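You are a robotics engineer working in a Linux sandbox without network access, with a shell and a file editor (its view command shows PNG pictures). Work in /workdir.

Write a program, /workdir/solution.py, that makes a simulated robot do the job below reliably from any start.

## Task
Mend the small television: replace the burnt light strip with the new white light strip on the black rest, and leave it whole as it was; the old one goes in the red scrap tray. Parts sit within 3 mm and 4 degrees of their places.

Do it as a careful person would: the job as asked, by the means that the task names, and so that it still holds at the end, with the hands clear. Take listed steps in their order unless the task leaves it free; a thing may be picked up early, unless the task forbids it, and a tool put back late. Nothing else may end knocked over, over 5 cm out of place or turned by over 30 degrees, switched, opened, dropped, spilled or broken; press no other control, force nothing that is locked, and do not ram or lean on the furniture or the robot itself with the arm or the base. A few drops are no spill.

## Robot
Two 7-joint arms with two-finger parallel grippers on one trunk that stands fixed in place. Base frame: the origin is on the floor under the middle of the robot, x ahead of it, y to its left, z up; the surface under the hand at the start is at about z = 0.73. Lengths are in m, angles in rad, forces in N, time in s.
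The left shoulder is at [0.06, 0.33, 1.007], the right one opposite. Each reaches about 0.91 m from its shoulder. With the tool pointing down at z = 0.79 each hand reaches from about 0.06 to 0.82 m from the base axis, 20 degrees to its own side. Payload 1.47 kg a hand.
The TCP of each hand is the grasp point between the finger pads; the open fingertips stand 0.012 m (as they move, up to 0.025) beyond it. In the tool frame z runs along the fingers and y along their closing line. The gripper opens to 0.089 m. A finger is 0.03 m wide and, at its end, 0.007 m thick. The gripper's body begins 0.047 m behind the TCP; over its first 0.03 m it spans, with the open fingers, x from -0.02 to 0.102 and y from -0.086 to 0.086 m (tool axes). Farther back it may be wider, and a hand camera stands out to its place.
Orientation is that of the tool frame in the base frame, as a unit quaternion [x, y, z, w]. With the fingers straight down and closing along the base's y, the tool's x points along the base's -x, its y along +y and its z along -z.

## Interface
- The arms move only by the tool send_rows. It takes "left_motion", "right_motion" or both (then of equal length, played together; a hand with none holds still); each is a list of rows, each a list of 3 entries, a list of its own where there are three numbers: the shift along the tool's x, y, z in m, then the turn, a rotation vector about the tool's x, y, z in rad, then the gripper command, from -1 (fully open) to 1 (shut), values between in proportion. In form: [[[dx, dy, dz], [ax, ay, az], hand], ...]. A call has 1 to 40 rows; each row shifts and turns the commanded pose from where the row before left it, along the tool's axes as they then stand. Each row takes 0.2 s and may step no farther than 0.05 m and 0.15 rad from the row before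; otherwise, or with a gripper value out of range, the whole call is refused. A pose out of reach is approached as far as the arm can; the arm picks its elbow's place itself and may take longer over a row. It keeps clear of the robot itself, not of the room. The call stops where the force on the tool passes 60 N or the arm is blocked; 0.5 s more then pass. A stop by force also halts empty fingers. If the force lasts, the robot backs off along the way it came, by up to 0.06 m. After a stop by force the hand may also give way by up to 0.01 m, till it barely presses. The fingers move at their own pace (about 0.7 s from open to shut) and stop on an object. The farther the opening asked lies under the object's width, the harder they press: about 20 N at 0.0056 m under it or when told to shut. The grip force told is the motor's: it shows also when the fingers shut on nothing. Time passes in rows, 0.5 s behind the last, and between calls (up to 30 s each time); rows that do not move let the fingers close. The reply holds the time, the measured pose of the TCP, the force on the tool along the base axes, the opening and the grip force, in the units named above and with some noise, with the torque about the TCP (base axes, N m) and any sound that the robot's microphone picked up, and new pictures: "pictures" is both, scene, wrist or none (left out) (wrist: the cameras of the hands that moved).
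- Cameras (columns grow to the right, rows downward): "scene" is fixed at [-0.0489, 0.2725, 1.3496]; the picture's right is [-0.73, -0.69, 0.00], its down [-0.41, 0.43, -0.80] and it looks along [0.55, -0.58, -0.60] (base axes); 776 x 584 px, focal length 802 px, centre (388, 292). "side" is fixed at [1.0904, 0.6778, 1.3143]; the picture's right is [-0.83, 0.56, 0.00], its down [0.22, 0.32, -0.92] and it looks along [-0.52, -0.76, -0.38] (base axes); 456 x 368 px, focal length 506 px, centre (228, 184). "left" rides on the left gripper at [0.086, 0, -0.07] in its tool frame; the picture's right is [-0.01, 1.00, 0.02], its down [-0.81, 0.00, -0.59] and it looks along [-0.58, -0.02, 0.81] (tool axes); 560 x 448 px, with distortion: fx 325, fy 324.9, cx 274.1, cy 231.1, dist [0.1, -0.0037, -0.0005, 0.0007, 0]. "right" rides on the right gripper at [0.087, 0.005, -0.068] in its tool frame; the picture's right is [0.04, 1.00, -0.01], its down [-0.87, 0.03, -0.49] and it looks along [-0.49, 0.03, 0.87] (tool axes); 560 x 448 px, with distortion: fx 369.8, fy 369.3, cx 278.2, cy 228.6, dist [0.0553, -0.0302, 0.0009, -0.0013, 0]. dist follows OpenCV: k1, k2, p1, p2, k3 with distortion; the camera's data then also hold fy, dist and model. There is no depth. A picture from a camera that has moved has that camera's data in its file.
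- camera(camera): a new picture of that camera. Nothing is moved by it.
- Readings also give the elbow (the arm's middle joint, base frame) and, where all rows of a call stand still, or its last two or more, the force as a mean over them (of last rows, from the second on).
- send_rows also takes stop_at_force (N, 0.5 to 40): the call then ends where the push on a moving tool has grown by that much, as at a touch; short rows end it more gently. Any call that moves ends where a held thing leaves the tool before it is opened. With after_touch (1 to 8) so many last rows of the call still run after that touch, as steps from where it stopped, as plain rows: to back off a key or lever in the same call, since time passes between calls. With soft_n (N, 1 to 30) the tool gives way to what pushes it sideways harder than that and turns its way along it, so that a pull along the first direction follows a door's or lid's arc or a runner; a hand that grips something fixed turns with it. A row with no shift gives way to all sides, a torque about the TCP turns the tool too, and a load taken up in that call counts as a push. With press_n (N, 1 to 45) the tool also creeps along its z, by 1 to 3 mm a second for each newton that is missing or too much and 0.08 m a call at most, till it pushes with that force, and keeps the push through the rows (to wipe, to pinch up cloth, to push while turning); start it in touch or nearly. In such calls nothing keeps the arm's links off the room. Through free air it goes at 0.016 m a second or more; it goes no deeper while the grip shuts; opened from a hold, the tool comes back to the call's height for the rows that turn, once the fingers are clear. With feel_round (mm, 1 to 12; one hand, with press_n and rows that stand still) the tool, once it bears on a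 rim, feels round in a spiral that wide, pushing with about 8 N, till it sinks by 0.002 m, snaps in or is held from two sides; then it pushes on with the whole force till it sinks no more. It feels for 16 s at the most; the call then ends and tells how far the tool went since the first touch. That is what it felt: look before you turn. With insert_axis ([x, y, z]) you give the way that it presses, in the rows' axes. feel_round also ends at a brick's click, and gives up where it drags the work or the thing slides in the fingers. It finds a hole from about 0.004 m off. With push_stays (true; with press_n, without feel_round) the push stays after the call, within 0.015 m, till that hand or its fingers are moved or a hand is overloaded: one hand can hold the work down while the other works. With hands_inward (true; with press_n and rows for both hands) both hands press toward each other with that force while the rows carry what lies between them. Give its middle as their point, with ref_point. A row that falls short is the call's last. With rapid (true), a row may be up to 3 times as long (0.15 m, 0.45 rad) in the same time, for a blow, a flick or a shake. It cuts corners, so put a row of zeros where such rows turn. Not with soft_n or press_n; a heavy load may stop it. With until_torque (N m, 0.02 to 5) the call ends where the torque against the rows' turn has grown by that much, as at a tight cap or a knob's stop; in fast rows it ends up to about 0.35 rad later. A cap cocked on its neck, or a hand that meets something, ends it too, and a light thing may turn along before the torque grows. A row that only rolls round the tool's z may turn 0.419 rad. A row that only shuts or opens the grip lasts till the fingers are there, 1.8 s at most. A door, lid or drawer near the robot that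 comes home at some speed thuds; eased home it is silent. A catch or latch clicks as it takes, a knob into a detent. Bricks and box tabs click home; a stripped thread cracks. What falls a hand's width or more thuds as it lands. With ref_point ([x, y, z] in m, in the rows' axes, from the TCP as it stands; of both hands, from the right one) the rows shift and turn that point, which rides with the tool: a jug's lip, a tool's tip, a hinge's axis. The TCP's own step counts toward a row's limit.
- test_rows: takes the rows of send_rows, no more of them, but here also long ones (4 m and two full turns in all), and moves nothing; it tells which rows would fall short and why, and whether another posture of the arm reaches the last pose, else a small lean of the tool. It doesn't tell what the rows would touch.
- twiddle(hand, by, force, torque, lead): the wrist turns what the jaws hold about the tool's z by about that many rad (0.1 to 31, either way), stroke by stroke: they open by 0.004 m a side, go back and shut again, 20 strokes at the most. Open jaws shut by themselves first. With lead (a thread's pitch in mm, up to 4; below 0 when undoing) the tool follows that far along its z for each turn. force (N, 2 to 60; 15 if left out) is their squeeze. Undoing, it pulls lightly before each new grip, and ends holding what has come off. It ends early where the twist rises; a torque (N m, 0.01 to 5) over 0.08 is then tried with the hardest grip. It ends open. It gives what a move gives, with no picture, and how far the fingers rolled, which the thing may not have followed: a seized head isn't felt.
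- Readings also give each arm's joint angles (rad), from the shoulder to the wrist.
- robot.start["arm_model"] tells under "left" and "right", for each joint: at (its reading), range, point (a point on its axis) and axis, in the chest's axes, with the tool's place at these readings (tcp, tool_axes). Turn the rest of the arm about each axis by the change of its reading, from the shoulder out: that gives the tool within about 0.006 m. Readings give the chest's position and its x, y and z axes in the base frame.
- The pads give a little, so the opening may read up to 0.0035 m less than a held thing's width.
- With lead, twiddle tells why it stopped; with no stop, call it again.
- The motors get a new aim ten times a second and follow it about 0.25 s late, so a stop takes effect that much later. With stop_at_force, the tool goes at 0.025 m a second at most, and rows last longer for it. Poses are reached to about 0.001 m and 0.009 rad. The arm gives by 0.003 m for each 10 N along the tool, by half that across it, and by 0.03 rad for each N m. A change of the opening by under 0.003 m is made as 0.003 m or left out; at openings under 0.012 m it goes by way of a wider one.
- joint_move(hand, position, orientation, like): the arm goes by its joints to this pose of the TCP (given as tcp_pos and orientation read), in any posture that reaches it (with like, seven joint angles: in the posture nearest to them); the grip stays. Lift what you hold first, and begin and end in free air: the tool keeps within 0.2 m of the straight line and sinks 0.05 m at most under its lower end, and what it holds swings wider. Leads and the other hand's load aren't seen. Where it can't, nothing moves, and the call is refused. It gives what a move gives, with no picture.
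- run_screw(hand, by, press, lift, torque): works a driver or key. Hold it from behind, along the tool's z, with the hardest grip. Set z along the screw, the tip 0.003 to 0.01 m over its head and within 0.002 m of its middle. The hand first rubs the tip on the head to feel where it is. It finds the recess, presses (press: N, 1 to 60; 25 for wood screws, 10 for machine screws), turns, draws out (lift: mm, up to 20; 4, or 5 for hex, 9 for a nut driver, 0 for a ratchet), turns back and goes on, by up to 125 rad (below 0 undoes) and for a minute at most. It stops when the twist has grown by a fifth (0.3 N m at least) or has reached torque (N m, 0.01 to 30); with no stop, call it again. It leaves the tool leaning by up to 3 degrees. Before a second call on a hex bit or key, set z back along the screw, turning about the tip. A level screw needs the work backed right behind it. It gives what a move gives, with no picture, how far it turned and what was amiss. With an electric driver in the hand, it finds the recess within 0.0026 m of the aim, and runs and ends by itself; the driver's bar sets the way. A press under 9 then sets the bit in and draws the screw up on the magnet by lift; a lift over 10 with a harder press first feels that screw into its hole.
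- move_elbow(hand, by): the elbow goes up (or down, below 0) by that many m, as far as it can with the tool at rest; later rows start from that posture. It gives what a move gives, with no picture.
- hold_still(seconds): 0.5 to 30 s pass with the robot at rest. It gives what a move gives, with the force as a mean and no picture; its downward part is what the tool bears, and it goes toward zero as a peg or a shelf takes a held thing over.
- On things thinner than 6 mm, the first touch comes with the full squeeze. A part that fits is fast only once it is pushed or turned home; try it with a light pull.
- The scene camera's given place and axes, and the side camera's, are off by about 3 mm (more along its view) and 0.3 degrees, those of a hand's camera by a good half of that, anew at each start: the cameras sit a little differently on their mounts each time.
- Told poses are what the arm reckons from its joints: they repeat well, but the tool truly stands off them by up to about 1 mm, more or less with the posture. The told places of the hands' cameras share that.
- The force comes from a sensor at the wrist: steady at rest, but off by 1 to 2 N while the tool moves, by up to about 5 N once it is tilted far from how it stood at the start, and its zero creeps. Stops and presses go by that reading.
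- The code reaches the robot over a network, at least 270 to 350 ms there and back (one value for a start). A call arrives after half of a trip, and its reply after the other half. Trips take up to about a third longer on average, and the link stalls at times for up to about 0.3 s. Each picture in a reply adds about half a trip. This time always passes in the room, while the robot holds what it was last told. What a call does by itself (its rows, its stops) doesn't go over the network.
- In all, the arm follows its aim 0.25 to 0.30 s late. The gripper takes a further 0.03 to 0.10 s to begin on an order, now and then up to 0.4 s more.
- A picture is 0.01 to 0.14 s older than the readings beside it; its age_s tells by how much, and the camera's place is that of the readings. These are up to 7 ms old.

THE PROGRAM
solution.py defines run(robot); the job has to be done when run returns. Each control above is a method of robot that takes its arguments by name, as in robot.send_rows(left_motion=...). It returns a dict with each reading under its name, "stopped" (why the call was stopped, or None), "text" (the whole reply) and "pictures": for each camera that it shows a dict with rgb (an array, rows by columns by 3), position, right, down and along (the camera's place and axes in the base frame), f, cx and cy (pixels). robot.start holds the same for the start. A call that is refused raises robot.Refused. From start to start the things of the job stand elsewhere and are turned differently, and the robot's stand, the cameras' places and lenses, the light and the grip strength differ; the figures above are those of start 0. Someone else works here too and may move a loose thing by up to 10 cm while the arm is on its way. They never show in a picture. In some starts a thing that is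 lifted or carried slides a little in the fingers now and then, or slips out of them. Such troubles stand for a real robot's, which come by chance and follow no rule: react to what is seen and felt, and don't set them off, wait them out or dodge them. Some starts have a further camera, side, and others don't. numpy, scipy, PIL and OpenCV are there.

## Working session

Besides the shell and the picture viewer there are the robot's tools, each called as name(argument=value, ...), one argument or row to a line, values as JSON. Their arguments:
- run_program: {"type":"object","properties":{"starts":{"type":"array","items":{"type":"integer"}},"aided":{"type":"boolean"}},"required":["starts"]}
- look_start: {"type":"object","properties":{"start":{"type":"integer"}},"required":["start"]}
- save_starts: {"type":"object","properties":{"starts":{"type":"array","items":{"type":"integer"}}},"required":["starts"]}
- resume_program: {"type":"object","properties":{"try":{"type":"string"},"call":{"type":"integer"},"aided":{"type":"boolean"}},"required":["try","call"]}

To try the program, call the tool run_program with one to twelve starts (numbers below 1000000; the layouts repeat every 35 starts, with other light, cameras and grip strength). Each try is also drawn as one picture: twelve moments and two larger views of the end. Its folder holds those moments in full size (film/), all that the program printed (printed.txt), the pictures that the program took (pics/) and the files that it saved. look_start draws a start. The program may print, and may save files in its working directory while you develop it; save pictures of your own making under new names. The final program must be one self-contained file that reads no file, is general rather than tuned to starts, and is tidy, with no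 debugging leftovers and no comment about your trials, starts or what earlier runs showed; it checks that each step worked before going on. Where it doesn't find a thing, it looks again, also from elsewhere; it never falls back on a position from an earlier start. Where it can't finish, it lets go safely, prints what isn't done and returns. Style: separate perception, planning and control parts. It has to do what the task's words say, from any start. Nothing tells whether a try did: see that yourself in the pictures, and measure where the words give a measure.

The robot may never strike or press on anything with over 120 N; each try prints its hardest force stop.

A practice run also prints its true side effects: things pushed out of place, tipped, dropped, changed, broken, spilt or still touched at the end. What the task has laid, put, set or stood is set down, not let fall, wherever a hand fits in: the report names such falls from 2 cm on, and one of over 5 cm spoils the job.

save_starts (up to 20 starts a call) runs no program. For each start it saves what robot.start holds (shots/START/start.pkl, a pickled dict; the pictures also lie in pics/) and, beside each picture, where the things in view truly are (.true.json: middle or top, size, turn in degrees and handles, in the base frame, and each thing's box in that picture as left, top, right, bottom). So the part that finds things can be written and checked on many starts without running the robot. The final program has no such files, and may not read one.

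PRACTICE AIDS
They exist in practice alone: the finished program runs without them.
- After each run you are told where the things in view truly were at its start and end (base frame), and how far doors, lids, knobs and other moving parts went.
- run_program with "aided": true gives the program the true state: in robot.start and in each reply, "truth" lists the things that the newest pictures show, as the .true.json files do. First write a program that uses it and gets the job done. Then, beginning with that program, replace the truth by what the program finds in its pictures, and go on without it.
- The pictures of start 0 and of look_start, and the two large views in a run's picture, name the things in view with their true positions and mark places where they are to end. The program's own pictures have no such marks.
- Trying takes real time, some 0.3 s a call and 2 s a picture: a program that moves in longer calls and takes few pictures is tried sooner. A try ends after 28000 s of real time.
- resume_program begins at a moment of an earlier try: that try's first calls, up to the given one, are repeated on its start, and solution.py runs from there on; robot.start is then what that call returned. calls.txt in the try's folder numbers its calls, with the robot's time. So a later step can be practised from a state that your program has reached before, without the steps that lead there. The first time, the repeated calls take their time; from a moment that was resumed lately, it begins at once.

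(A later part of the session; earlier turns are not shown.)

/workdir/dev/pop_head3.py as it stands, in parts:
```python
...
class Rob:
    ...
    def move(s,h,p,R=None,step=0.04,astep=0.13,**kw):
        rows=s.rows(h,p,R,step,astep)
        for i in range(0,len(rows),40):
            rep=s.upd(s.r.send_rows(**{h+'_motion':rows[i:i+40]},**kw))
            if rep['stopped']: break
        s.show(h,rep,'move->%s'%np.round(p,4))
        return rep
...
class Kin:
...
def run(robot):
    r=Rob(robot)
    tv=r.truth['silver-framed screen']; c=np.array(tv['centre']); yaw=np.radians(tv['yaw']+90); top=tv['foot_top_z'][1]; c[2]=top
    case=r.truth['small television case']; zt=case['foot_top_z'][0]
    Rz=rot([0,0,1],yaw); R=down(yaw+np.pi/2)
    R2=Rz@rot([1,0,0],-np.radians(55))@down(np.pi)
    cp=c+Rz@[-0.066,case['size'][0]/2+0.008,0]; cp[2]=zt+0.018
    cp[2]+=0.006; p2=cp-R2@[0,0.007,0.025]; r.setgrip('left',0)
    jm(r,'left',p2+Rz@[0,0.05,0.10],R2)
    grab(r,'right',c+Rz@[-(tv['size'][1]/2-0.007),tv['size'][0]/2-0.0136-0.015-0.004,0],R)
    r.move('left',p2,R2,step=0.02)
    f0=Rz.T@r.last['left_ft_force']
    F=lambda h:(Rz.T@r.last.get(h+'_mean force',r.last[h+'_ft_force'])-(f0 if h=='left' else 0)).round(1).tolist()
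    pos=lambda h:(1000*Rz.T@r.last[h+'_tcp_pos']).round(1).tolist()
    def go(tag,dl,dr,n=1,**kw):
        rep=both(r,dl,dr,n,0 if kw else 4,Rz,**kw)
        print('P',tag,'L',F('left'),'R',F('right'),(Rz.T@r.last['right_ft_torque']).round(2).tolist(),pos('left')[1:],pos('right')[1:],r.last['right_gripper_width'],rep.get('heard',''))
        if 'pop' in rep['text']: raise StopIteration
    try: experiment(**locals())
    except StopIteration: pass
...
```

View /workdir/start0/pics/000_scene.png

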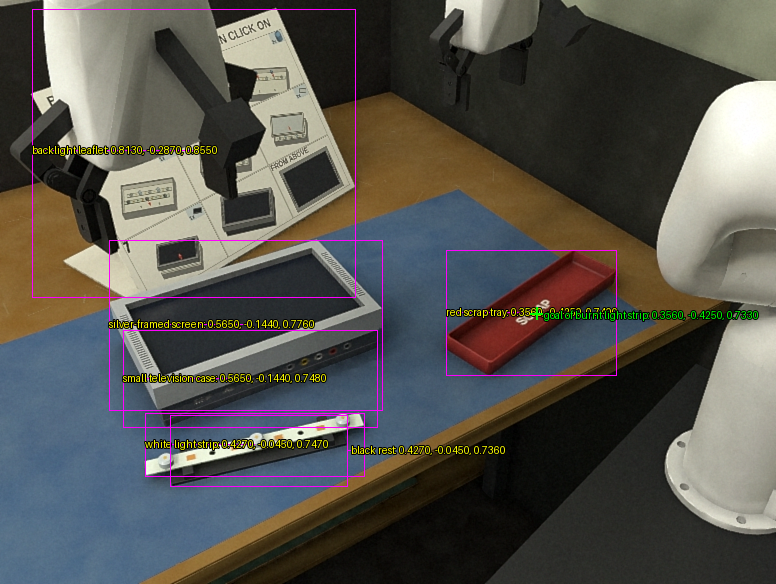

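```bash
cd /workdir && for d in 025_start35 025_start70 024_start35 022_start35 021_start35 020_start35 019_start35 019_start70 019_start0 019_start105; do echo == $d; cut -c1-200 runs/$d/printed.txt | tail -22; done; ls runs/025_start35 runs/025_start35/film
```

```text
== 025_start35
P up L [-0.7, 0.1, -0.5] R [1.2, -1.5, -5.6] [-0.28, -0.11, 0.0] [169.6, 758.8] [120.2, 812.0] 0.0136 
P ramp L [-0.5, 1.3, 0.3] R [0.7, -2.6, -6.4] [-0.27, -0.06, -0.1] [169.5, 756.6] [121.2, 812.4] 0.0136 
P ramp L [-2.5, 5.2, 3.1] R [1.2, -3.6, -8.4] [-0.46, -0.15, -0.05] [169.5, 755.8] [121.4, 811.8] 0.0136 
P ramp L [-2.9, 6.7, 5.3] R [1.4, -5.2, -10.1] [-0.19, -0.22, 0.04] [169.8, 755.3] [121.6, 811.5] 0.0136 
P ramp L [-0.8, 7.2, 3.4] R [1.4, -7.4, -9.2] [-0.23, -0.09, -0.06] [169.4, 752.0] [122.1, 812.1] 0.0136 
P ramp L [-1.2, 8.8, 4.6] R [0.5, -9.0, -9.4] [0.11, -0.06, -0.02] [169.6, 750.8] [122.4, 812.5] 0.0136 
P ramp L [-2.7, 11.2, 8.6] R [1.0, -10.7, -10.1] [-0.08, -0.21, -0.06] [169.7, 750.4] [122.8, 812.9] 0.0136 
P ramp L [-6.4, 13.6, 13.6] R [-0.0, -12.3, -9.7] [-0.02, -0.17, -0.07] [169.7, 750.4] [123.0, 813.0] 0.0136 
P ramp L [-8.1, 15.2, 17.8] R [0.8, -13.8, -10.8] [-0.09, -0.19, 0.01] [169.8, 750.3] [123.1, 813.0] 0.0136 
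P ramp L [-11.3, 18.4, 22.8] R [0.2, -14.9, -11.7] [-0.08, -0.25, 0.02] [169.7, 750.3] [123.4, 813.1] 0.0136 
== 025_start70
P up L [0.1, -0.1, -0.4] R [1.3, -1.7, -5.9] [-0.37, -0.23, 0.04] [169.9, 758.3] [119.2, 810.9] 0.0136 
P ramp L [0.4, 0.8, -0.2] R [1.2, -2.6, -6.3] [-0.35, -0.13, 0.08] [167.7, 755.9] [119.9, 811.3] 0.0136 
P ramp L [-0.5, 3.4, 2.0] R [1.7, -3.9, -8.1] [-0.3, -0.16, 0.18] [168.2, 754.6] [120.4, 810.9] 0.0136 
P ramp L [-1.1, 5.4, 3.8] R [0.6, -5.8, -8.6] [-0.38, -0.28, 0.01] [168.4, 754.1] [120.6, 810.8] 0.0136 
P ramp L [-0.4, 6.5, 3.2] R [0.3, -5.7, -1.4] [-0.21, 0.02, -0.21] [168.7, 751.1] [124.0, 817.2] 0.0136 pop
== 024_start35
P touch L [0.1, -0.3, -0.3] R [-0.2, 0.1, -0.4] [-0.16, 0.11, -0.09] [533.3, 167.7, 762.6] [506.8, 66.4, 807.3] 0.0136 
P push L [-0.2, 3.3, -1.3] R [0.0, -2.0, 0.3] [-0.16, -0.2, -0.04] [533.6, 166.1, 761.1] [506.8, 66.1, 807.3] 0.0136 
P down L [0.5, 2.9, 0.1] R [-0.1, -2.6, 0.3] [-0.24, 0.23, -0.06] [533.6, 165.6, 760.6] [506.8, 66.1, 807.3] 0.0136 
P down L [-0.4, 3.7, 1.9] R [0.1, -2.8, 0.2] [0.08, -0.11, -0.15] [533.8, 165.6, 759.1] [506.9, 66.0, 807.3] 0.0136 
P down L [-0.4, 3.7, 2.0] R [0.1, -2.8, 0.2] [0.09, -0.09, -0.15] [534.0, 165.4, 757.9] [506.9, 66.0, 807.3] 0.0136 
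P down L [-0.2, 3.7, 2.1] R [-0.2, -3.0, -0.3] [-0.18, 0.05, 0.0] [534.3, 165.5, 755.3] [506.9, 66.0, 807.3] 0.0136 
P down L [-0.4, 3.8, 2.0] R [-0.3, -3.1, -0.4] [-0.01, -0.18, -0.2] [534.4, 165.5, 753.7] [506.9, 66.0, 807.3] 0.0136 
P up L [-0.3, 3.7, 1.9] R [0.1, -2.7, -0.9] [-0.02, 0.12, -0.1] [534.4, 165.4, 753.6] [506.9, 66.0, 807.3] 0.0136 
P up L [-0.3, 3.5, 1.6] R [0.2, -2.5, -3.0] [0.04, -0.01, 0.05] [534.4, 165.2, 753.4] [506.8, 65.7, 807.5] 0.0136 
P up L [-0.4, 3.2, 1.5] R [1.3, -2.8, -3.9] [0.25, 0.05, 0.11] [534.2, 164.9, 753.3] [506.9, 65.5, 808.0] 0.0136 
P up L [-0.4, 2.9, 1.4] R [0.8, -2.9, -4.5] [0.26, 0.19, 0.03] [534.1, 164.6, 753.3] [506.9, 65.3, 809.0] 0.0136 
P up L [-0.6, 2.8, 1.4] R [1.7, -2.8, -9.0] [-0.03, 0.16, -0.09] [533.8, 164.5, 753.2] [506.5, 65.0, 809.7] 0.0136 
P up L [-0.3, 2.7, 1.4] R [0.7, -2.8, -8.6] [-0.29, 0.18, 0.01] [534.0, 164.4, 753.2] [506.8, 65.2, 810.9] 0.0136 
P up L [-0.3, 2.9, 1.4] R [1.3, -2.9, -9.0] [-0.19, 0.28, 0.0] [534.0, 164.4, 753.2] [506.9, 65.3, 811.5] 0.0136 
P up L [-0.1, 2.8, 1.4] R [0.6, -3.4, -9.0] [-0.11, 0.25, 0.03] [534.1, 164.5, 753.2] [507.0, 65.3, 812.6] 0.0136 
P up L [-0.2, 2.9, 1.2] R [0.9, -3.8, -8.7] [0.23, 0.28, -0.02] [534.0, 164.9, 752.6] [506.3, 65.5, 814.2] 0.0136 
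P up L [-0.2, 2.8, 1.4] R [0.8, -3.1, -8.8] [-0.27, 0.18, -0.18] [533.9, 164.5, 752.7] [506.5, 65.1, 814.8] 0.0136 
P up L [0.2, 2.9, 1.3] R [0.5, -3.4, -8.2] [-0.05, 0.25, -0.03] [534.2, 164.7, 752.7] [507.0, 65.3, 815.4] 0.0136 
P up L [0.3, 2.7, 0.9] R [0.4, -3.4, -8.8] [-0.12, 0.28, 0.08] [533.9, 164.5, 752.4] [506.7, 65.1, 816.7] 0.0136 
== 022_start35
P touch L [0.2, -0.2, -0.0] R [0.1, -0.1, 0.2] [0.6, 0.03, 0.07] [506.8, 16.4, 807.7] 0.0136 
P press L [-10.2, 4.2, 21.8] R [2.3, -0.1, -0.2] [0.6, 0.01, 0.08] [506.9, 16.4, 807.7] 0.0136 
P up L [-9.7, 3.8, 21.7] R [4.2, 1.3, -3.7] [0.61, -0.03, 0.04] [507.4, 15.9, 807.7] 0.0136 
P up L [-8.9, 3.2, 21.5] R [5.7, 2.6, -7.7] [-0.23, -0.09, -0.23] [507.6, 15.5, 807.8] 0.0136 
P up L [-8.4, 2.6, 21.3] R [7.3, 2.1, -11.1] [-0.21, -0.11, -0.28] [507.4, 15.1, 807.9] 0.0136 
P up L [-8.1, 1.6, 21.1] R [7.6, 2.4, -14.2] [0.47, -0.14, -0.19] [506.6, 13.9, 808.2] 0.0136 
P up L [-8.1, 1.2, 21.1] R [8.2, 2.8, -16.2] [0.01, -0.22, -0.32] [506.3, 13.7, 808.2] 0.0136 
P up L [-8.3, 1.1, 21.6] R [8.3, 2.5, -19.1] [0.04, -0.21, -0.34] [506.3, 13.9, 808.8] 0.0136 
P up L [-8.5, 0.4, 22.3] R [8.6, 2.9, -22.4] [-0.23, -0.2, -0.37] [505.9, 13.1, 809.9] 0.0136 
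P up L [-8.6, 0.2, 22.8] R [8.9, 3.1, -23.7] [-0.26, -0.18, -0.39] [505.7, 13.0, 810.9] 0.0136 
P up L [-9.2, -0.1, 23.7] R [9.1, 2.7, -24.6] [-0.28, -0.18, -0.41] [505.5, 12.3, 812.5] 0.0136 
P near L [0.1, -0.2, -0.2] R [0.1, -2.2, 3.2] [-0.0, 0.04, 0.0] [582.8, -130.1, 814.5] 0.0 
P squeeze L [0.1, -0.1, -0.1] R [-0.1, -2.1, 3.0] [0.07, -0.01, -0.01] [582.7, -126.9, 814.8] 0.0 
P squeeze L [0.0, -0.2, 0.1] R [-0.4, -2.3, 2.9] [0.02, -0.0, 0.01] [582.5, -124.3, 814.5] 0.0 
P squeeze L [-0.9, 2.4, 0.4] R [0.6, -2.0, 2.7] [0.01, -0.01, -0.01] [582.6, -121.1, 814.7] 0.0 
P squeeze L [-2.4, 5.0, 1.1] R [-0.0, -2.3, 3.2] [-0.01, -0.03, -0.01] [582.2, -118.0, 814.7] 0.0 
P squeeze L [-0.9, 6.1, -0.2] R [0.2, -2.5, 3.2] [0.01, -0.05, 0.0] [582.5, -115.0, 814.6] 0.0 
P squeeze L [-0.6, 7.3, -0.5] R [-0.1, -3.0, 3.6] [-0.02, -0.02, -0.01] [582.5, -112.0, 814.6] 0.0 
P squeeze L [-1.2, 5.4, -0.3] R [-0.1, -2.3, 3.3] [-0.06, -0.04, 0.01] [582.0, -108.6, 814.6] 0.0 
P squeeze L [-1.0, 6.6, -0.2] R [-0.1, -2.5, 3.4] [-0.02, 0.01, -0.01] [582.2, -105.5, 814.6] 0.0 
== 021_start35
P touch L [0.1, -0.0, 0.0] R [-0.3, 0.1, -0.3] [0.51, 0.0, -0.09] [507.7, 14.4, 807.4] 0.0136 
P push L [-2.9, 11.6, 4.1] R [0.9, -7.1, 1.1] [0.15, -0.05, 0.02] [508.1, 13.5, 807.4] 0.0136 
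P push L [-3.3, 13.8, 6.2] R [1.1, -8.5, 1.6] [0.11, -0.09, -0.01] [508.5, 12.8, 807.7] 0.0136 
P push L [-3.5, 16.0, 6.8] R [1.3, -10.8, 0.4] [-0.17, -0.17, -0.17] [509.2, 11.3, 807.5] 0.0136 
P push L [-2.8, 17.9, 7.1] R [1.2, -11.8, 0.7] [-0.17, 0.04, -0.14] [509.3, 10.8, 807.5] 0.0136 
P up L [-2.7, 17.1, 6.2] R [2.8, -12.4, -2.6] [0.02, -0.02, -0.22] [508.9, 8.8, 807.3] 0.0136 
P up L [-2.3, 17.3, 5.9] R [2.9, -13.8, -4.8] [-0.0, -0.17, -0.25] [508.4, 8.2, 808.0] 0.0136 
P up L [-3.2, 17.3, 6.5] R [3.3, -13.7, -6.4] [-0.17, -0.1, -0.27] [508.8, 7.9, 808.9] 0.0136 
P up L [0.2, 0.2, 0.5] R [-0.1, 0.1, 0.1] [-0.01, 0.04, 0.0] [507.3, 16.7, 816.3] 0.0 
P up L [0.2, -0.0, 0.2] R [-0.2, -0.2, -0.2] [0.03, -0.02, 0.0] [507.0, 16.3, 818.3] 0.0 
P up L [0.1, 0.0, 0.2] R [-0.2, 0.0, -0.1] [0.02, -0.02, -0.01] [507.0, 16.6, 820.2] 0.0 
P up L [0.1, -0.1, 0.4] R [0.3, 0.0, -0.4] [0.03, 0.06, 0.0] [506.9, 16.6, 822.1] 0.0 
P up L [0.1, -0.1, 0.4] R [-0.1, 0.2, -0.2] [-0.05, 0.01, 0.0] [507.0, 17.1, 824.3] 0.0 
P up L [0.4, 0.1, 2.0] R [0.2, 0.3, -0.5] [-0.01, 0.01, 0.0] [507.0, 16.9, 826.4] 0.0 
P up L [0.5, 0.9, 3.0] R [0.1, 0.0, -0.3] [-0.01, -0.01, 0.01] [506.9, 16.9, 828.5] 0.0 
== 020_start35
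P peel L [0.1, -0.1, -0.2] R [0.6, 0.2, -4.6] [-0.1, -0.09, 0.04] [506.9, 16.4, 808.5] 0.0136 
P peel L [0.1, -0.1, -0.2] R [-0.4, 0.0, -2.9] [0.2, -0.22, 0.03] [507.0, 16.4, 808.4] 0.0136 
P peel L [0.1, -0.0, -0.1] R [1.5, -0.2, -4.3] [0.12, -0.29, -0.03] [507.2, 16.6, 808.6] 0.0136 
P peel L [0.2, -0.0, -0.1] R [-0.1, -0.9, -3.5] [0.19, -0.23, -0.2] [507.2, 16.6, 808.6] 0.0136 
P peel L [0.2, -0.0, -0.1] R [1.2, -0.5, -3.8] [0.08, -0.31, -0.11] [507.2, 16.9, 808.7] 0.0136 
P peel L [0.2, -0.1, -0.2] R [0.4, -1.0, -3.4] [-0.01, -0.27, -0.33] [507.2, 16.9, 808.6] 0.014 
P peel L [0.2, -0.1, -0.2] R [1.5, -0.3, -3.9] [0.05, -0.24, 0.1] [506.9, 16.5, 808.9] 0.014 
P peel L [0.2, -0.1, -0.1] R [0.1, -0.6, -2.8] [-0.09, -0.35, -0.03] [507.2, 16.5, 809.0] 0.014 
P back L [0.2, -0.0, -0.1] R [-1.7, -0.4, -5.1] [0.13, 0.28, 0.03] [506.5, 16.7, 808.5] 0.0136 
P anti L [0.1, -0.0, -0.1] R [-0.5, 0.1, -3.7] [-0.26, 0.31, -0.29] [506.3, 16.7, 808.6] 0.0136 
P anti L [0.1, 0.0, -0.1] R [-2.0, 1.4, -2.7] [0.07, 0.32, 0.04] [506.1, 16.4, 808.8] 0.0136 
P anti L [0.1, -0.0, -0.1] R [-3.2, -0.0, -2.2] [-0.08, 0.28, -0.02] [506.3, 16.3, 808.8] 0.0136 
P anti L [0.1, -0.0, -0.2] R [-0.6, 0.3, -3.1] [0.05, 0.25, -0.06] [505.9, 16.4, 808.9] 0.0136 
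P anti L [0.1, -0.1, -0.1] R [-2.6, -0.9, -2.1] [0.02, 0.38, -0.1] [506.0, 16.4, 808.9] 0.014 
P back L [0.2, -0.2, -0.1] R [-0.0, -0.5, -3.5] [-0.02, -0.01, -0.12] [507.2, 16.3, 809.1] 0.0136 
P roll L [0.2, -0.2, -0.1] R [0.3, 0.6, -3.3] [-0.1, -0.07, 0.11] [507.1, 16.2, 809.1] 0.0136 
P roll L [0.2, -0.2, -0.1] R [-1.2, -0.9, -2.8] [-0.59, 0.04, 0.02] [507.2, 16.2, 809.1] 0.0136 
P roll L [0.2, -0.2, -0.1] R [1.0, -2.2, -3.3] [-0.63, 0.03, 0.03] [507.2, 16.2, 809.1] 0.0136 
P roll L [0.2, -0.2, -0.0] R [1.7, -2.1, -3.2] [-0.67, -0.03, 0.0] [507.0, 16.4, 809.1] 0.0136 
P roll L [0.2, -0.2, -0.0] R [1.0, -2.2, -3.0] [-0.7, 0.05, -0.06] [507.1, 16.2, 809.1] 0.0136 
P roll L [0.2, -0.2, -0.0] R [-0.6, -1.8, -2.8] [-0.68, 0.09, -0.05] [507.1, 16.3, 809.1] 0.0136 
P back L [0.2, -0.2, -0.0] R [-0.7, -1.0, -4.0] [0.65, 0.05, -0.05] [507.2, 16.9, 809.2] 0.0136 
== 019_start35
P 0 False 0.006900000000000001 [0.533  0.1309 0.7873] [0.5064 0.0161 0.8123] [[-0.1, -0.4, -5.4, 7.4], [0.0, -0.2, -6.4, 8.3], [-0.3, -0.2, -6.5, 8.4], [0.1, -0.1, -7.6, 9.8], [-0.1, -0.1, -7.3, 10.0]
P 12 False 0.023000000000000013 [0.5341 0.1152 0.7852] [0.5058 0.0092 0.822 ] [[8.6, 3.8, -3.9, 7.7], [8.3, 3.7, -4.2, 7.7], [8.0, 3.7, -6.4, 7.6], [7.3, 3.5, -6.6, 7.8], [6.9, 3.2, -8.8, 8.1], [6.9, 
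== 019_start70
P 0 False 0.006900000000000001 [0.5328 0.1306 0.7871] [0.5069 0.0171 0.8117] [[0.1, -0.2, -6.1, 7.4], [0.1, 0.1, -5.3, 7.4], [0.3, 0.0, -7.5, 8.5], [0.2, 0.0, -8.0, 9.0], [0.1, -0.1, -7.8, 9.1], [0.0,
P 12 False 0.023000000000000013 [0.5345 0.1154 0.7848] [0.5064 0.0109 0.8211] [[9.4, 3.7, -2.6, 7.7], [9.0, 3.5, -3.5, 7.7], [8.1, 3.5, -6.3, 7.6], [7.8, 3.4, -7.9, 7.7], [7.4, 3.0, -9.9, 7.6], [7.0, 
== 019_start0
P 0 False 0.006900000000000001 [0.5327 0.1315 0.787 ] [0.5072 0.017  0.8105] [[-0.2, -0.2, -4.9, 7.6], [-0.2, -0.4, -5.5, 7.6], [-0.1, -0.3, -8.0, 7.7], [-0.1, -0.2, -7.9, 8.1], [-0.1, -0.4, -9.4, 8.8
P 12 True 0.005 [0.5341 0.1167 0.784 ] [0.5072 0.015  0.8112] [[7.7, 3.3, -4.0, 7.4], [7.2, 3.1, -5.1, 7.4], [6.4, 2.8, -6.9, 7.5], [6.0, 2.9, -1.8, 11.2]]
== 019_start105
P 0 True 0.0027 [0.5333 0.1314 0.7869] [0.5075 0.0176 0.8098] [[0.3, -0.1, -4.5, 7.7], [0.2, 0.0, -1.4, 9.8]]
runs/025_start35:
calls.txt
film
film.png
pics
printed.txt
solution.py

runs/025_start35/film:
00_0s.png
01_6s.png
02_12s.png
03_12s.png
04_18s.png
05_24s.png
06_29s.png
07_36s.png
08_43s.png
09_43s.png
10_50s.png
11_50s.png
```

```bash
cd /workdir && sed -e 's/np.radians(55)/np.radians(50)/' -e 's/cp\[2\]+=0.006/cp[2]+=0.008/' dev/pop_head3.py > dev/pop_head4.py && cp dev/pop_head4.py solution.py && cat >> solution.py <<'E'
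O=[0,0,0]
def experiment(go,r,p2,R2,Rz,**k):
    r.move('left',p2+Rz@[0,-0.015,0],R2,step=0.001,stop_at_force=2.5)
    go('up',[0,-0.002,0],[0,0.001,0.004,0.01,0.025,0],4)
    for i in range(13): go('ramp',[0,-0.0015,-0.0009],[0,0.0015,0.0009,0,0.002,0],3)
E
```

```text
(no output)
```

run_program(
  starts=[35,70,140,175],
  aided=true,
)

```text
start 35: the program ran to its end; ended at 50 s after 22 calls; force stops 0; side effects: bl pan is still touched; bl screen is still touched; picture: runs/026_start35/film.png
truly, at the start (base frame, m): small television case middle [0.565, -0.144, 0.748], turned -106.0 degrees; white light strip middle [0.427, -0.045, 0.747], turned -119.0 degrees; silver-framed screen middle [0.565, -0.144, 0.776], turned -106.0 degrees; scrap top [0.356, -0.425, 0.733], turned -92.0 degrees; black rest middle [0.427, -0.045, 0.736], turned -119.0 degrees; red scrap tray middle [0.356, -0.425, 0.74], turned -92.0 degrees
truly, at the end (base frame, m): small television case middle [0.565, -0.151, 0.748], turned -105.0 degrees; white light strip middle [0.427, -0.045, 0.747], turned -119.0 degrees; silver-framed screen middle [0.568, -0.132, 0.786], turned -107.0 degrees; scrap top [0.356, -0.425, 0.733], turned -92.0 degrees; black rest middle [0.427, -0.045, 0.736], turned -119.0 degrees; backlight leaflet middle [0.813, -0.287, 0.855], turned -84.0 degrees; red valve middle [0.803, 0.309, 0.77], turned -123.0 degrees
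P up L [-0.2, 2.4, 1.0] R [1.3, -2.3, -5.8] [0.13, -0.08, 0.17] [170.1, 766.1] [119.9, 809.5] 0.0136 
P ramp L [-0.7, 5.4, 2.0] R [-0.0, -4.3, -6.2] [-0.12, -0.22, 0.0] [170.4, 765.8] [120.3, 809.1] 0.0136 
P ramp L [-0.9, 7.3, 3.5] R [0.3, -6.3, -7.7] [-0.0, -0.09, -0.07] [170.6, 765.5] [120.6, 808.7] 0.0136 
P ramp L [-1.2, 8.1, 4.4] R [1.0, -7.7, -9.0] [0.03, -0.14, 0.07] [170.7, 765.4] [120.7, 808.8] 0.0136 
P ramp L [-2.0, 10.5, 6.2] R [1.2, -9.5, -9.7] [-0.38, -0.33, -0.18] [170.7, 764.7] [120.7, 808.4] 0.0136 
P ramp L [-3.3, 12.7, 7.6] R [2.1, -10.7, -10.9] [0.06, -0.27, -0.03] [170.6, 764.6] [120.6, 808.3] 0.0136 
P ramp L [-2.7, 13.7, 8.3] R [1.7, -13.3, -11.3] [0.05, -0.31, -0.05] [170.9, 764.2] [120.8, 808.1] 0.0136 
P ramp L [-3.1, 15.5, 10.1] R [1.2, -14.9, -11.8] [0.12, -0.23, -0.03] [170.8, 763.7] [120.6, 807.8] 0.0136 
P ramp L [-3.6, 17.6, 11.1] R [2.0, -16.0, -12.8] [0.06, -0.34, -0.03] [170.8, 763.3] [120.9, 807.9] 0.0136 
P ramp L [-4.5, 19.1, 12.1] R [2.4, -17.6, -13.8] [-0.05, -0.26, -0.02] [170.9, 762.4] [121.3, 808.2] 0.0136 
P ramp L [-0.2, 8.5, -1.1] R [0.6, -7.3, -0.5] [-0.12, 0.14, -0.01] [160.0, 755.4] [133.1, 820.9] 0.0136 pop

start 70: the program ran to its end; ended at 52 s after 23 calls; force stops 0; side effects: bl pan is still touched; bl screen is still touched; picture: runs/026_start70/film.png
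truly, at the start (base frame, m): small television case middle [0.565, -0.144, 0.748], turned -106.0 degrees; white light strip middle [0.427, -0.045, 0.747], turned -119.0 degrees; silver-framed screen middle [0.565, -0.144, 0.776], turned -106.0 degrees; scrap top [0.356, -0.425, 0.733], turned -92.0 degrees; red scrap tray middle [0.356, -0.425, 0.74], turned -92.0 degrees; black rest middle [0.427, -0.045, 0.736], turned -119.0 degrees; backlight leaflet middle [0.813, -0.287, 0.855], turned -84.0 degrees
truly, at the end (base frame, m): small television case middle [0.564, -0.15, 0.748], turned -106.0 degrees; white light strip middle [0.427, -0.045, 0.747], turned -119.0 degrees; silver-framed screen middle [0.57, -0.132, 0.785], turned -107.0 degrees; scrap top [0.356, -0.425, 0.733], turned -92.0 degrees; black rest middle [0.427, -0.045, 0.736], turned -119.0 degrees; backlight leaflet middle [0.813, -0.287, 0.855], turned -84.0 degrees; black metal valve middle [0.817, 0.366, 0.768], turned -63.0 degrees
P up L [-0.4, 2.9, 1.4] R [0.5, -2.3, -5.9] [-0.36, -0.21, 0.01] [170.0, 766.3] [119.9, 809.3] 0.0136 
P ramp L [-0.3, 4.2, 2.9] R [0.5, -3.9, -7.3] [-0.5, -0.17, -0.14] [170.1, 765.8] [120.0, 809.3] 0.0136 
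P ramp L [-1.9, 7.1, 4.2] R [1.4, -6.2, -8.5] [-0.46, -0.18, -0.17] [170.4, 765.3] [120.5, 809.1] 0.0136 
P ramp L [-1.5, 8.5, 5.4] R [1.5, -8.0, -9.5] [-0.42, -0.28, -0.16] [170.4, 764.9] [120.6, 808.9] 0.0136 
P ramp L [-1.6, 10.4, 6.2] R [0.7, -9.8, -9.6] [-0.04, -0.2, -0.11] [170.4, 764.5] [120.6, 808.9] 0.0136 
P ramp L [-3.1, 12.2, 7.9] R [1.6, -11.0, -11.0] [-0.08, -0.28, -0.06] [170.7, 764.0] [120.8, 808.7] 0.0136 
P ramp L [-2.2, 13.6, 8.4] R [0.5, -13.5, -11.3] [0.04, -0.27, -0.05] [170.7, 763.7] [120.9, 808.5] 0.0136 
P ramp L [-4.3, 16.4, 10.4] R [1.7, -14.7, -12.5] [-0.01, -0.28, -0.02] [170.6, 763.1] [121.0, 808.3] 0.0136 
P ramp L [-4.4, 18.1, 11.3] R [2.3, -16.4, -13.3] [-0.23, -0.21, -0.03] [170.7, 762.9] [121.2, 808.4] 0.0136 
P ramp L [-4.4, 19.3, 12.4] R [2.5, -17.0, -14.4] [-0.16, -0.2, -0.01] [170.8, 762.4] [121.4, 808.5] 0.0136 
P ramp L [-3.9, 20.8, 13.1] R [3.0, -18.4, -15.5] [-0.23, -0.27, 0.1] [170.7, 762.3] [121.4, 808.5] 0.0136 
P ramp L [-0.5, 10.6, 1.1] R [1.4, -8.8, -2.9] [-0.19, 0.02, 0.05] [160.6, 754.4] [133.6, 821.2] 0.0136 pop

start 140: the program ran to its end; ended at 50 s after 22 calls; force stops 0; side effects: bl pan is still touched; bl screen is still touched; picture: runs/026_start140/film.png
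truly, at the start (base frame, m): small television case middle [0.565, -0.144, 0.748], turned -106.0 degrees; white light strip middle [0.427, -0.045, 0.747], turned -119.0 degrees; silver-framed screen middle [0.565, -0.144, 0.776], turned -106.0 degrees; scrap top [0.356, -0.425, 0.733], turned -92.0 degrees; red scrap tray middle [0.356, -0.425, 0.74], turned -92.0 degrees; black rest middle [0.427, -0.045, 0.736], turned -119.0 degrees; backlight leaflet middle [0.813, -0.287, 0.855], turned -84.0 degrees
truly, at the end (base frame, m): small television case middle [0.562, -0.151, 0.748], turned -105.0 degrees; white light strip middle [0.427, -0.045, 0.747], turned -119.0 degrees; silver-framed screen middle [0.569, -0.133, 0.785], turned -107.0 degrees; scrap top [0.356, -0.425, 0.733], turned -92.0 degrees; black rest middle [0.427, -0.045, 0.736], turned -119.0 degrees; backlight leaflet middle [0.813, -0.287, 0.855], turned -84.0 degrees; red valve middle [0.803, 0.309, 0.77], turned -123.0 degrees
P up L [-0.4, 1.9, 1.2] R [1.0, -2.5, -4.5] [-0.22, -0.26, 0.07] [169.4, 766.2] [119.6, 809.2] 0.0135 
P ramp L [-0.4, 4.7, 2.3] R [0.1, -5.4, -5.1] [0.06, -0.19, 0.18] [169.6, 765.7] [119.8, 808.8] 0.0135 
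P ramp L [-1.4, 6.6, 3.4] R [0.7, -6.7, -7.1] [0.11, -0.08, 0.09] [169.7, 764.8] [119.9, 808.6] 0.0135 
P ramp L [-2.8, 9.0, 5.2] R [2.2, -7.9, -8.6] [-0.33, -0.27, -0.09] [169.6, 764.5] [119.8, 808.6] 0.0135 
P ramp L [-2.7, 10.7, 6.5] R [1.5, -10.0, -9.3] [0.31, -0.1, 0.1] [170.1, 764.3] [120.3, 808.3] 0.0135 
P ramp L [-3.7, 12.5, 7.5] R [2.6, -10.8, -10.7] [-0.17, -0.23, -0.2] [169.8, 764.2] [120.2, 808.3] 0.0135 
P ramp L [-3.5, 14.3, 8.8] R [1.0, -13.8, -10.8] [0.13, -0.24, -0.07] [169.8, 763.6] [120.4, 807.8] 0.0135 
P ramp L [-4.4, 15.7, 9.4] R [1.7, -15.4, -11.4] [-0.01, -0.29, -0.16] [169.4, 763.6] [120.1, 808.1] 0.0135 
P ramp L [-4.0, 17.2, 10.9] R [1.7, -16.7, -12.2] [0.03, -0.3, -0.14] [169.4, 762.4] [120.2, 807.8] 0.0135 
P ramp L [-5.2, 19.2, 11.8] R [1.7, -18.2, -12.8] [-0.06, -0.32, -0.13] [169.5, 762.3] [120.5, 807.9] 0.0135 
P ramp L [-0.9, 9.7, -0.1] R [1.0, -9.0, -2.0] [-0.13, 0.1, -0.05] [158.5, 754.1] [132.2, 819.9] 0.0135 pop

start 175: the program ran to its end; ended at 28 s after 12 calls; force stops 0; side effects: bl screen is still touched; picture: runs/026_start175/film.png
truly, at the start (base frame, m): small television case middle [0.565, -0.144, 0.748], turned -106.0 degrees; white light strip middle [0.427, -0.045, 0.747], turned -119.0 degrees; silver-framed screen middle [0.565, -0.144, 0.776], turned -106.0 degrees; scrap top [0.356, -0.425, 0.733], turned -92.0 degrees; red scrap tray middle [0.356, -0.425, 0.74], turned -92.0 degrees; black rest middle [0.427, -0.045, 0.736], turned -119.0 degrees
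truly, at the end (base frame, m): small television case middle [0.564, -0.144, 0.748], turned -106.0 degrees; white light strip middle [0.427, -0.045, 0.747], turned -119.0 degrees; silver-framed screen middle [0.564, -0.144, 0.778], turned -106.0 degrees; scrap top [0.356, -0.425, 0.733], turned -92.0 degrees; black rest middle [0.427, -0.045, 0.736], turned -119.0 degrees; backlight leaflet middle [0.813, -0.287, 0.855], turned -84.0 degrees; black metal valve middle [0.817, 0.366, 0.768], turned -63.0 degrees; red scrap tray middle [0.356, -0.425, 0.74], turned -92.0 degrees
P up L [-0.4, 2.8, 1.6] R [0.5, -3.0, -2.9] [-0.13, -0.09, -0.02] [170.1, 766.0] [120.1, 811.3] 0.0137 pop
```

View /workdir/runs/026_start35/film.png

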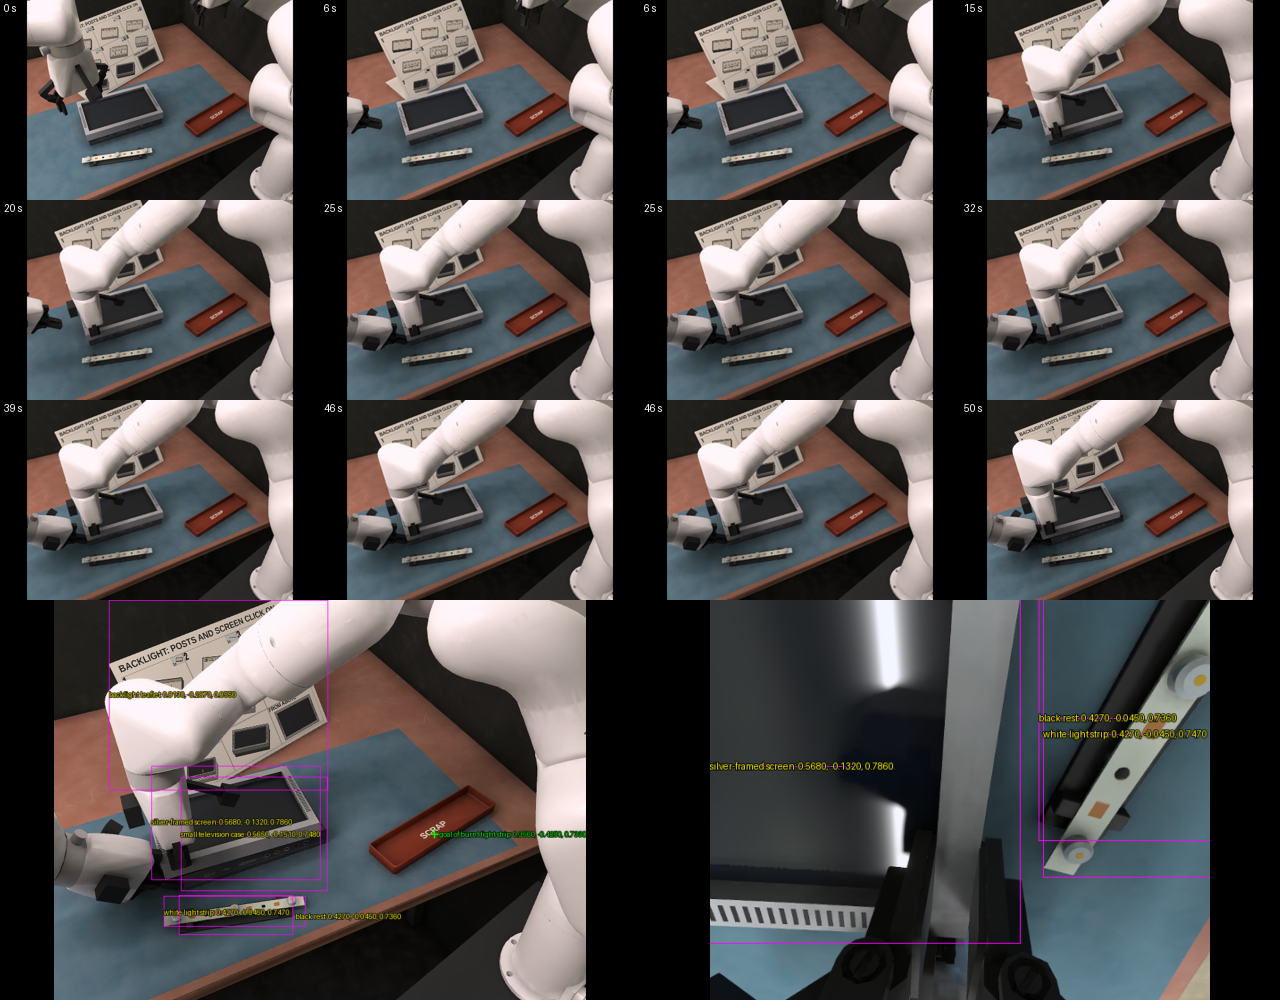

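```bash
cd /workdir && cp dev/pop_head4.py solution.py && cat >> solution.py <<'E'
O=[0,0,0]
def experiment(go,r,p2,R2,Rz,**k):
    r.move('left',p2+Rz@[0,-0.015,0],R2,step=0.001,stop_at_force=2.5)
    z=lambda h:r.last[h+'_tcp_pos'][2]
    zg,zb=z('right'),z('left')
    go('up',[0,-0.002,0],[0,0.001,0.007,0.015,0.035,0],4)
    for i in range(16):
        go('ramp',[0,-0.001,-0.001+0.5*(zb-0.0006*i-z('left'))],[0,0.001,0.001+0.7*(zg+0.005+0.0002*i-z('right')),0.001,0.002,0],2)
E
```

```text
(no output)
```

run_program(
  starts=[35,70,140,210],
  aided=true,
)

```text
start 35: the program ran to its end; ended at 46 s after 21 calls; force stops 0; side effects: bl pan is still touched; bl screen is still touched; picture: runs/027_start35/film.png
truly, at the start (base frame, m): small television case middle [0.565, -0.144, 0.748], turned -106.0 degrees; white light strip middle [0.427, -0.045, 0.747], turned -119.0 degrees; silver-framed screen middle [0.565, -0.144, 0.776], turned -106.0 degrees; scrap top [0.356, -0.425, 0.733], turned -92.0 degrees; black rest middle [0.427, -0.045, 0.736], turned -119.0 degrees; red scrap tray middle [0.356, -0.425, 0.74], turned -92.0 degrees
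truly, at the end (base frame, m): small television case middle [0.56, -0.15, 0.748], turned -105.0 degrees; white light strip middle [0.427, -0.045, 0.747], turned -119.0 degrees; white diffuser panel middle [0.566, -0.133, 0.773], turned -106.0 degrees; silver-framed screen middle [0.566, -0.134, 0.787], turned -106.0 degrees; scrap top [0.356, -0.425, 0.733], turned -92.0 degrees; black rest middle [0.427, -0.045, 0.736], turned -119.0 degrees; backlight leaflet middle [0.813, -0.287, 0.855], turned -84.0 degrees; red valve middle [0.803, 0.309, 0.77], turned -123.0 degrees; black metal valve middle [0.817, 0.366, 0.768], turned -63.0 degrees
P up L [-0.1, 0.4, -0.4] R [2.0, -1.9, -5.6] [-0.24, -0.11, 0.09] [168.9, 765.6] [120.9, 813.7] 0.0136 
P ramp L [0.2, 1.3, 0.7] R [1.7, -2.1, -6.9] [-0.15, -0.0, 0.15] [168.3, 764.5] [120.8, 814.1] 0.0136 
P ramp L [-0.5, 2.6, 1.0] R [2.0, -2.9, -7.4] [-0.22, -0.02, 0.15] [168.3, 763.8] [121.0, 813.9] 0.0136 
P ramp L [-0.7, 3.6, 1.7] R [2.0, -3.6, -7.7] [-0.24, 0.01, 0.17] [168.4, 763.0] [121.4, 814.2] 0.0136 
P ramp L [-0.8, 4.6, 2.2] R [2.3, -5.4, -8.6] [-0.2, 0.01, 0.06] [168.6, 762.6] [121.7, 814.3] 0.0136 
P ramp L [-0.7, 6.2, 3.0] R [2.2, -5.7, -9.0] [-0.17, 0.12, 0.27] [168.1, 762.3] [121.5, 814.9] 0.0136 
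P ramp L [-0.7, 6.9, 3.8] R [1.8, -6.4, -9.7] [-0.04, 0.12, 0.15] [168.3, 761.7] [121.8, 814.8] 0.0136 
P ramp L [-0.7, 8.9, 4.5] R [1.4, -8.8, -10.0] [-0.02, 0.07, 0.09] [168.5, 761.2] [121.8, 815.0] 0.0136 
P ramp L [-1.6, 10.7, 6.2] R [1.2, -9.9, -11.5] [-0.27, -0.09, -0.03] [168.9, 760.5] [121.9, 814.8] 0.0136 
P ramp L [-0.3, 0.8, -0.3] R [-0.2, 0.5, -0.7] [-0.03, -0.01, 0.1] [160.0, 757.4] [130.3, 824.5] 0.0136 pop

start 70: the program ran to its end; ended at 39 s after 18 calls; force stops 0; side effects: bl pan is still touched; bl screen is still touched; picture: runs/027_start70/film.png
truly, at the start (base frame, m): small television case middle [0.565, -0.144, 0.748], turned -106.0 degrees; white light strip middle [0.427, -0.045, 0.747], turned -119.0 degrees; silver-framed screen middle [0.565, -0.144, 0.776], turned -106.0 degrees; scrap top [0.356, -0.425, 0.733], turned -92.0 degrees; red scrap tray middle [0.356, -0.425, 0.74], turned -92.0 degrees; black rest middle [0.427, -0.045, 0.736], turned -119.0 degrees; backlight leaflet middle [0.813, -0.287, 0.855], turned -84.0 degrees
truly, at the end (base frame, m): small television case middle [0.564, -0.143, 0.748], turned -106.0 degrees; white light strip middle [0.427, -0.045, 0.747], turned -119.0 degrees; silver-framed screen middle [0.566, -0.142, 0.784], turned -107.0 degrees; scrap top [0.356, -0.425, 0.733], turned -92.0 degrees; black rest middle [0.427, -0.045, 0.736], turned -119.0 degrees; backlight leaflet middle [0.813, -0.287, 0.855], turned -84.0 degrees; black metal valve middle [0.817, 0.366, 0.768], turned -63.0 degrees; red scrap tray middle [0.356, -0.425, 0.74], turned -92.0 degrees
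P up L [0.0, 2.3, 1.1] R [1.2, -2.6, -7.8] [-0.28, -0.04, 0.1] [169.2, 765.6] [118.7, 811.7] 0.0136 
P ramp L [-0.9, 4.0, 2.5] R [1.6, -3.2, -9.7] [-0.13, 0.02, 0.17] [169.1, 765.6] [118.5, 812.5] 0.0136 
P ramp L [0.1, 2.9, 1.5] R [1.3, -3.4, -8.9] [-0.18, 0.02, 0.1] [167.2, 764.2] [120.0, 815.2] 0.0136 
P ramp L [-0.6, 4.3, 2.1] R [1.3, -3.9, -9.4] [-0.23, 0.04, 0.04] [167.4, 763.7] [120.2, 814.5] 0.0136 
P ramp L [-0.2, 4.6, 2.7] R [1.7, -4.8, -10.0] [-0.3, -0.0, 0.14] [167.2, 763.6] [120.2, 814.6] 0.0136 
P ramp L [-0.7, 5.8, 3.4] R [2.0, -5.5, -11.1] [-0.26, 0.04, 0.17] [167.0, 762.6] [120.2, 814.7] 0.0136 
P ramp L [-0.2, 7.1, 0.4] R [1.7, -7.0, -2.3] [-0.12, 0.01, -0.18] [167.2, 760.4] [122.9, 822.3] 0.0136 pop

start 140: the program ran to its end; ended at 46 s after 21 calls; force stops 0; side effects: bl pan is still touched; bl screen is still touched; picture: runs/027_start140/film.png
truly, at the start (base frame, m): small television case middle [0.565, -0.144, 0.748], turned -106.0 degrees; white light strip middle [0.427, -0.045, 0.747], turned -119.0 degrees; silver-framed screen middle [0.565, -0.144, 0.776], turned -106.0 degrees; scrap top [0.356, -0.425, 0.733], turned -92.0 degrees; red scrap tray middle [0.356, -0.425, 0.74], turned -92.0 degrees; black rest middle [0.427, -0.045, 0.736], turned -119.0 degrees; backlight leaflet middle [0.813, -0.287, 0.855], turned -84.0 degrees
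truly, at the end (base frame, m): small television case middle [0.563, -0.142, 0.75], turned -107.0 degrees; white light strip middle [0.427, -0.045, 0.747], turned -119.0 degrees; silver-framed screen middle [0.564, -0.142, 0.781], turned -107.0 degrees; scrap top [0.356, -0.425, 0.733], turned -92.0 degrees; black rest middle [0.427, -0.045, 0.736], turned -119.0 degrees; backlight leaflet middle [0.813, -0.287, 0.855], turned -84.0 degrees; red valve middle [0.803, 0.309, 0.77], turned -123.0 degrees; black metal valve middle [0.817, 0.366, 0.768], turned -63.0 degrees; red scrap tray middle [0.356, -0.425, 0.74], turned -92.0 degrees
P up L [0.1, 2.6, 0.8] R [0.6, -2.8, -5.0] [-0.04, -0.03, 0.05] [169.0, 765.5] [119.3, 811.0] 0.0135 
P ramp L [-0.2, 1.9, -0.1] R [1.7, -2.8, -5.4] [-0.13, 0.01, 0.08] [167.5, 764.5] [120.4, 813.5] 0.0135 
P ramp L [-1.1, 3.2, 0.2] R [2.0, -3.2, -5.7] [-0.12, 0.05, 0.09] [167.5, 764.6] [120.7, 813.6] 0.0135 
P ramp L [-1.0, 4.0, 1.6] R [2.1, -4.5, -6.6] [-0.29, -0.05, 0.11] [167.5, 764.1] [120.9, 813.4] 0.0135 
P ramp L [-1.2, 4.6, 2.5] R [2.0, -4.4, -7.9] [-0.26, -0.03, 0.17] [167.2, 763.5] [120.8, 813.4] 0.0135 
P ramp L [-1.4, 6.2, 2.8] R [2.6, -6.0, -8.7] [-0.33, 0.03, 0.14] [167.0, 762.7] [121.1, 813.2] 0.0135 
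P ramp L [-1.7, 7.4, 4.0] R [3.2, -7.2, -9.8] [-0.39, 0.02, 0.23] [167.2, 762.6] [121.2, 813.7] 0.0135 
P ramp L [-1.4, 8.4, 4.8] R [2.4, -8.1, -9.8] [-0.07, -0.0, 0.14] [167.4, 761.3] [121.3, 814.1] 0.0135 
P ramp L [-0.5, 9.9, 5.3] R [1.1, -9.5, -9.7] [-0.29, -0.08, 0.03] [167.6, 760.9] [121.2, 814.5] 0.0135 
P ramp L [-0.8, 11.5, 3.0] R [0.2, -11.5, -7.1] [0.14, -0.03, -0.1] [168.7, 757.2] [122.7, 818.6] 0.0135 pop

start 210: the program ran to its end; ended at 43 s after 19 calls; force stops 0; side effects: bl pan is still touched; bl screen is still touched; picture: runs/027_start210/film.png
truly, at the start (base frame, m): small television case middle [0.565, -0.144, 0.748], turned -106.0 degrees; white light strip middle [0.427, -0.045, 0.747], turned -119.0 degrees; silver-framed screen middle [0.565, -0.144, 0.776], turned -106.0 degrees; scrap top [0.356, -0.425, 0.733], turned -92.0 degrees; black rest middle [0.427, -0.045, 0.736], turned -119.0 degrees; red scrap tray middle [0.356, -0.425, 0.74], turned -92.0 degrees
truly, at the end (base frame, m): small television case middle [0.564, -0.143, 0.748], turned -106.0 degrees; white light strip middle [0.427, -0.045, 0.747], turned -119.0 degrees; silver-framed screen middle [0.566, -0.142, 0.783], turned -107.0 degrees; scrap top [0.356, -0.425, 0.733], turned -92.0 degrees; black rest middle [0.427, -0.045, 0.736], turned -119.0 degrees; backlight leaflet middle [0.813, -0.287, 0.855], turned -84.0 degrees; red valve middle [0.803, 0.309, 0.77], turned -123.0 degrees; black metal valve middle [0.817, 0.366, 0.768], turned -63.0 degrees; red scrap tray middle [0.356, -0.425, 0.74], turned -92.0 degrees
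P up L [-0.4, 1.8, 0.7] R [1.9, -1.9, -7.5] [-0.39, -0.07, 0.12] [168.6, 766.0] [119.4, 812.9] 0.0136 
P ramp L [0.5, 2.2, -1.2] R [0.8, -3.4, -6.3] [-0.2, -0.0, 0.04] [166.9, 764.6] [120.5, 814.0] 0.0136 
P ramp L [-0.5, 3.4, -0.0] R [1.3, -3.6, -8.0] [-0.24, -0.02, 0.03] [166.6, 764.1] [120.8, 814.1] 0.0136 
P ramp L [-1.5, 4.3, 1.2] R [2.5, -4.0, -9.5] [-0.23, -0.02, 0.11] [166.4, 763.8] [120.7, 814.1] 0.0136 
P ramp L [-2.1, 5.7, 2.2] R [2.8, -5.2, -9.7] [-0.38, -0.11, 0.13] [166.4, 763.8] [120.7, 815.0] 0.0136 
P ramp L [-2.0, 6.5, 3.1] R [2.7, -5.9, -11.0] [-0.39, -0.05, 0.14] [166.4, 763.5] [121.0, 814.7] 0.0136 
P ramp L [-1.8, 7.6, 3.7] R [2.9, -7.6, -11.3] [-0.45, -0.11, 0.09] [166.6, 762.3] [121.2, 814.6] 0.0136 
P ramp L [-2.9, 9.5, 1.3] R [2.4, -8.7, -3.4] [0.02, 0.2, -0.05] [167.3, 759.3] [123.3, 821.6] 0.0136 pop
```

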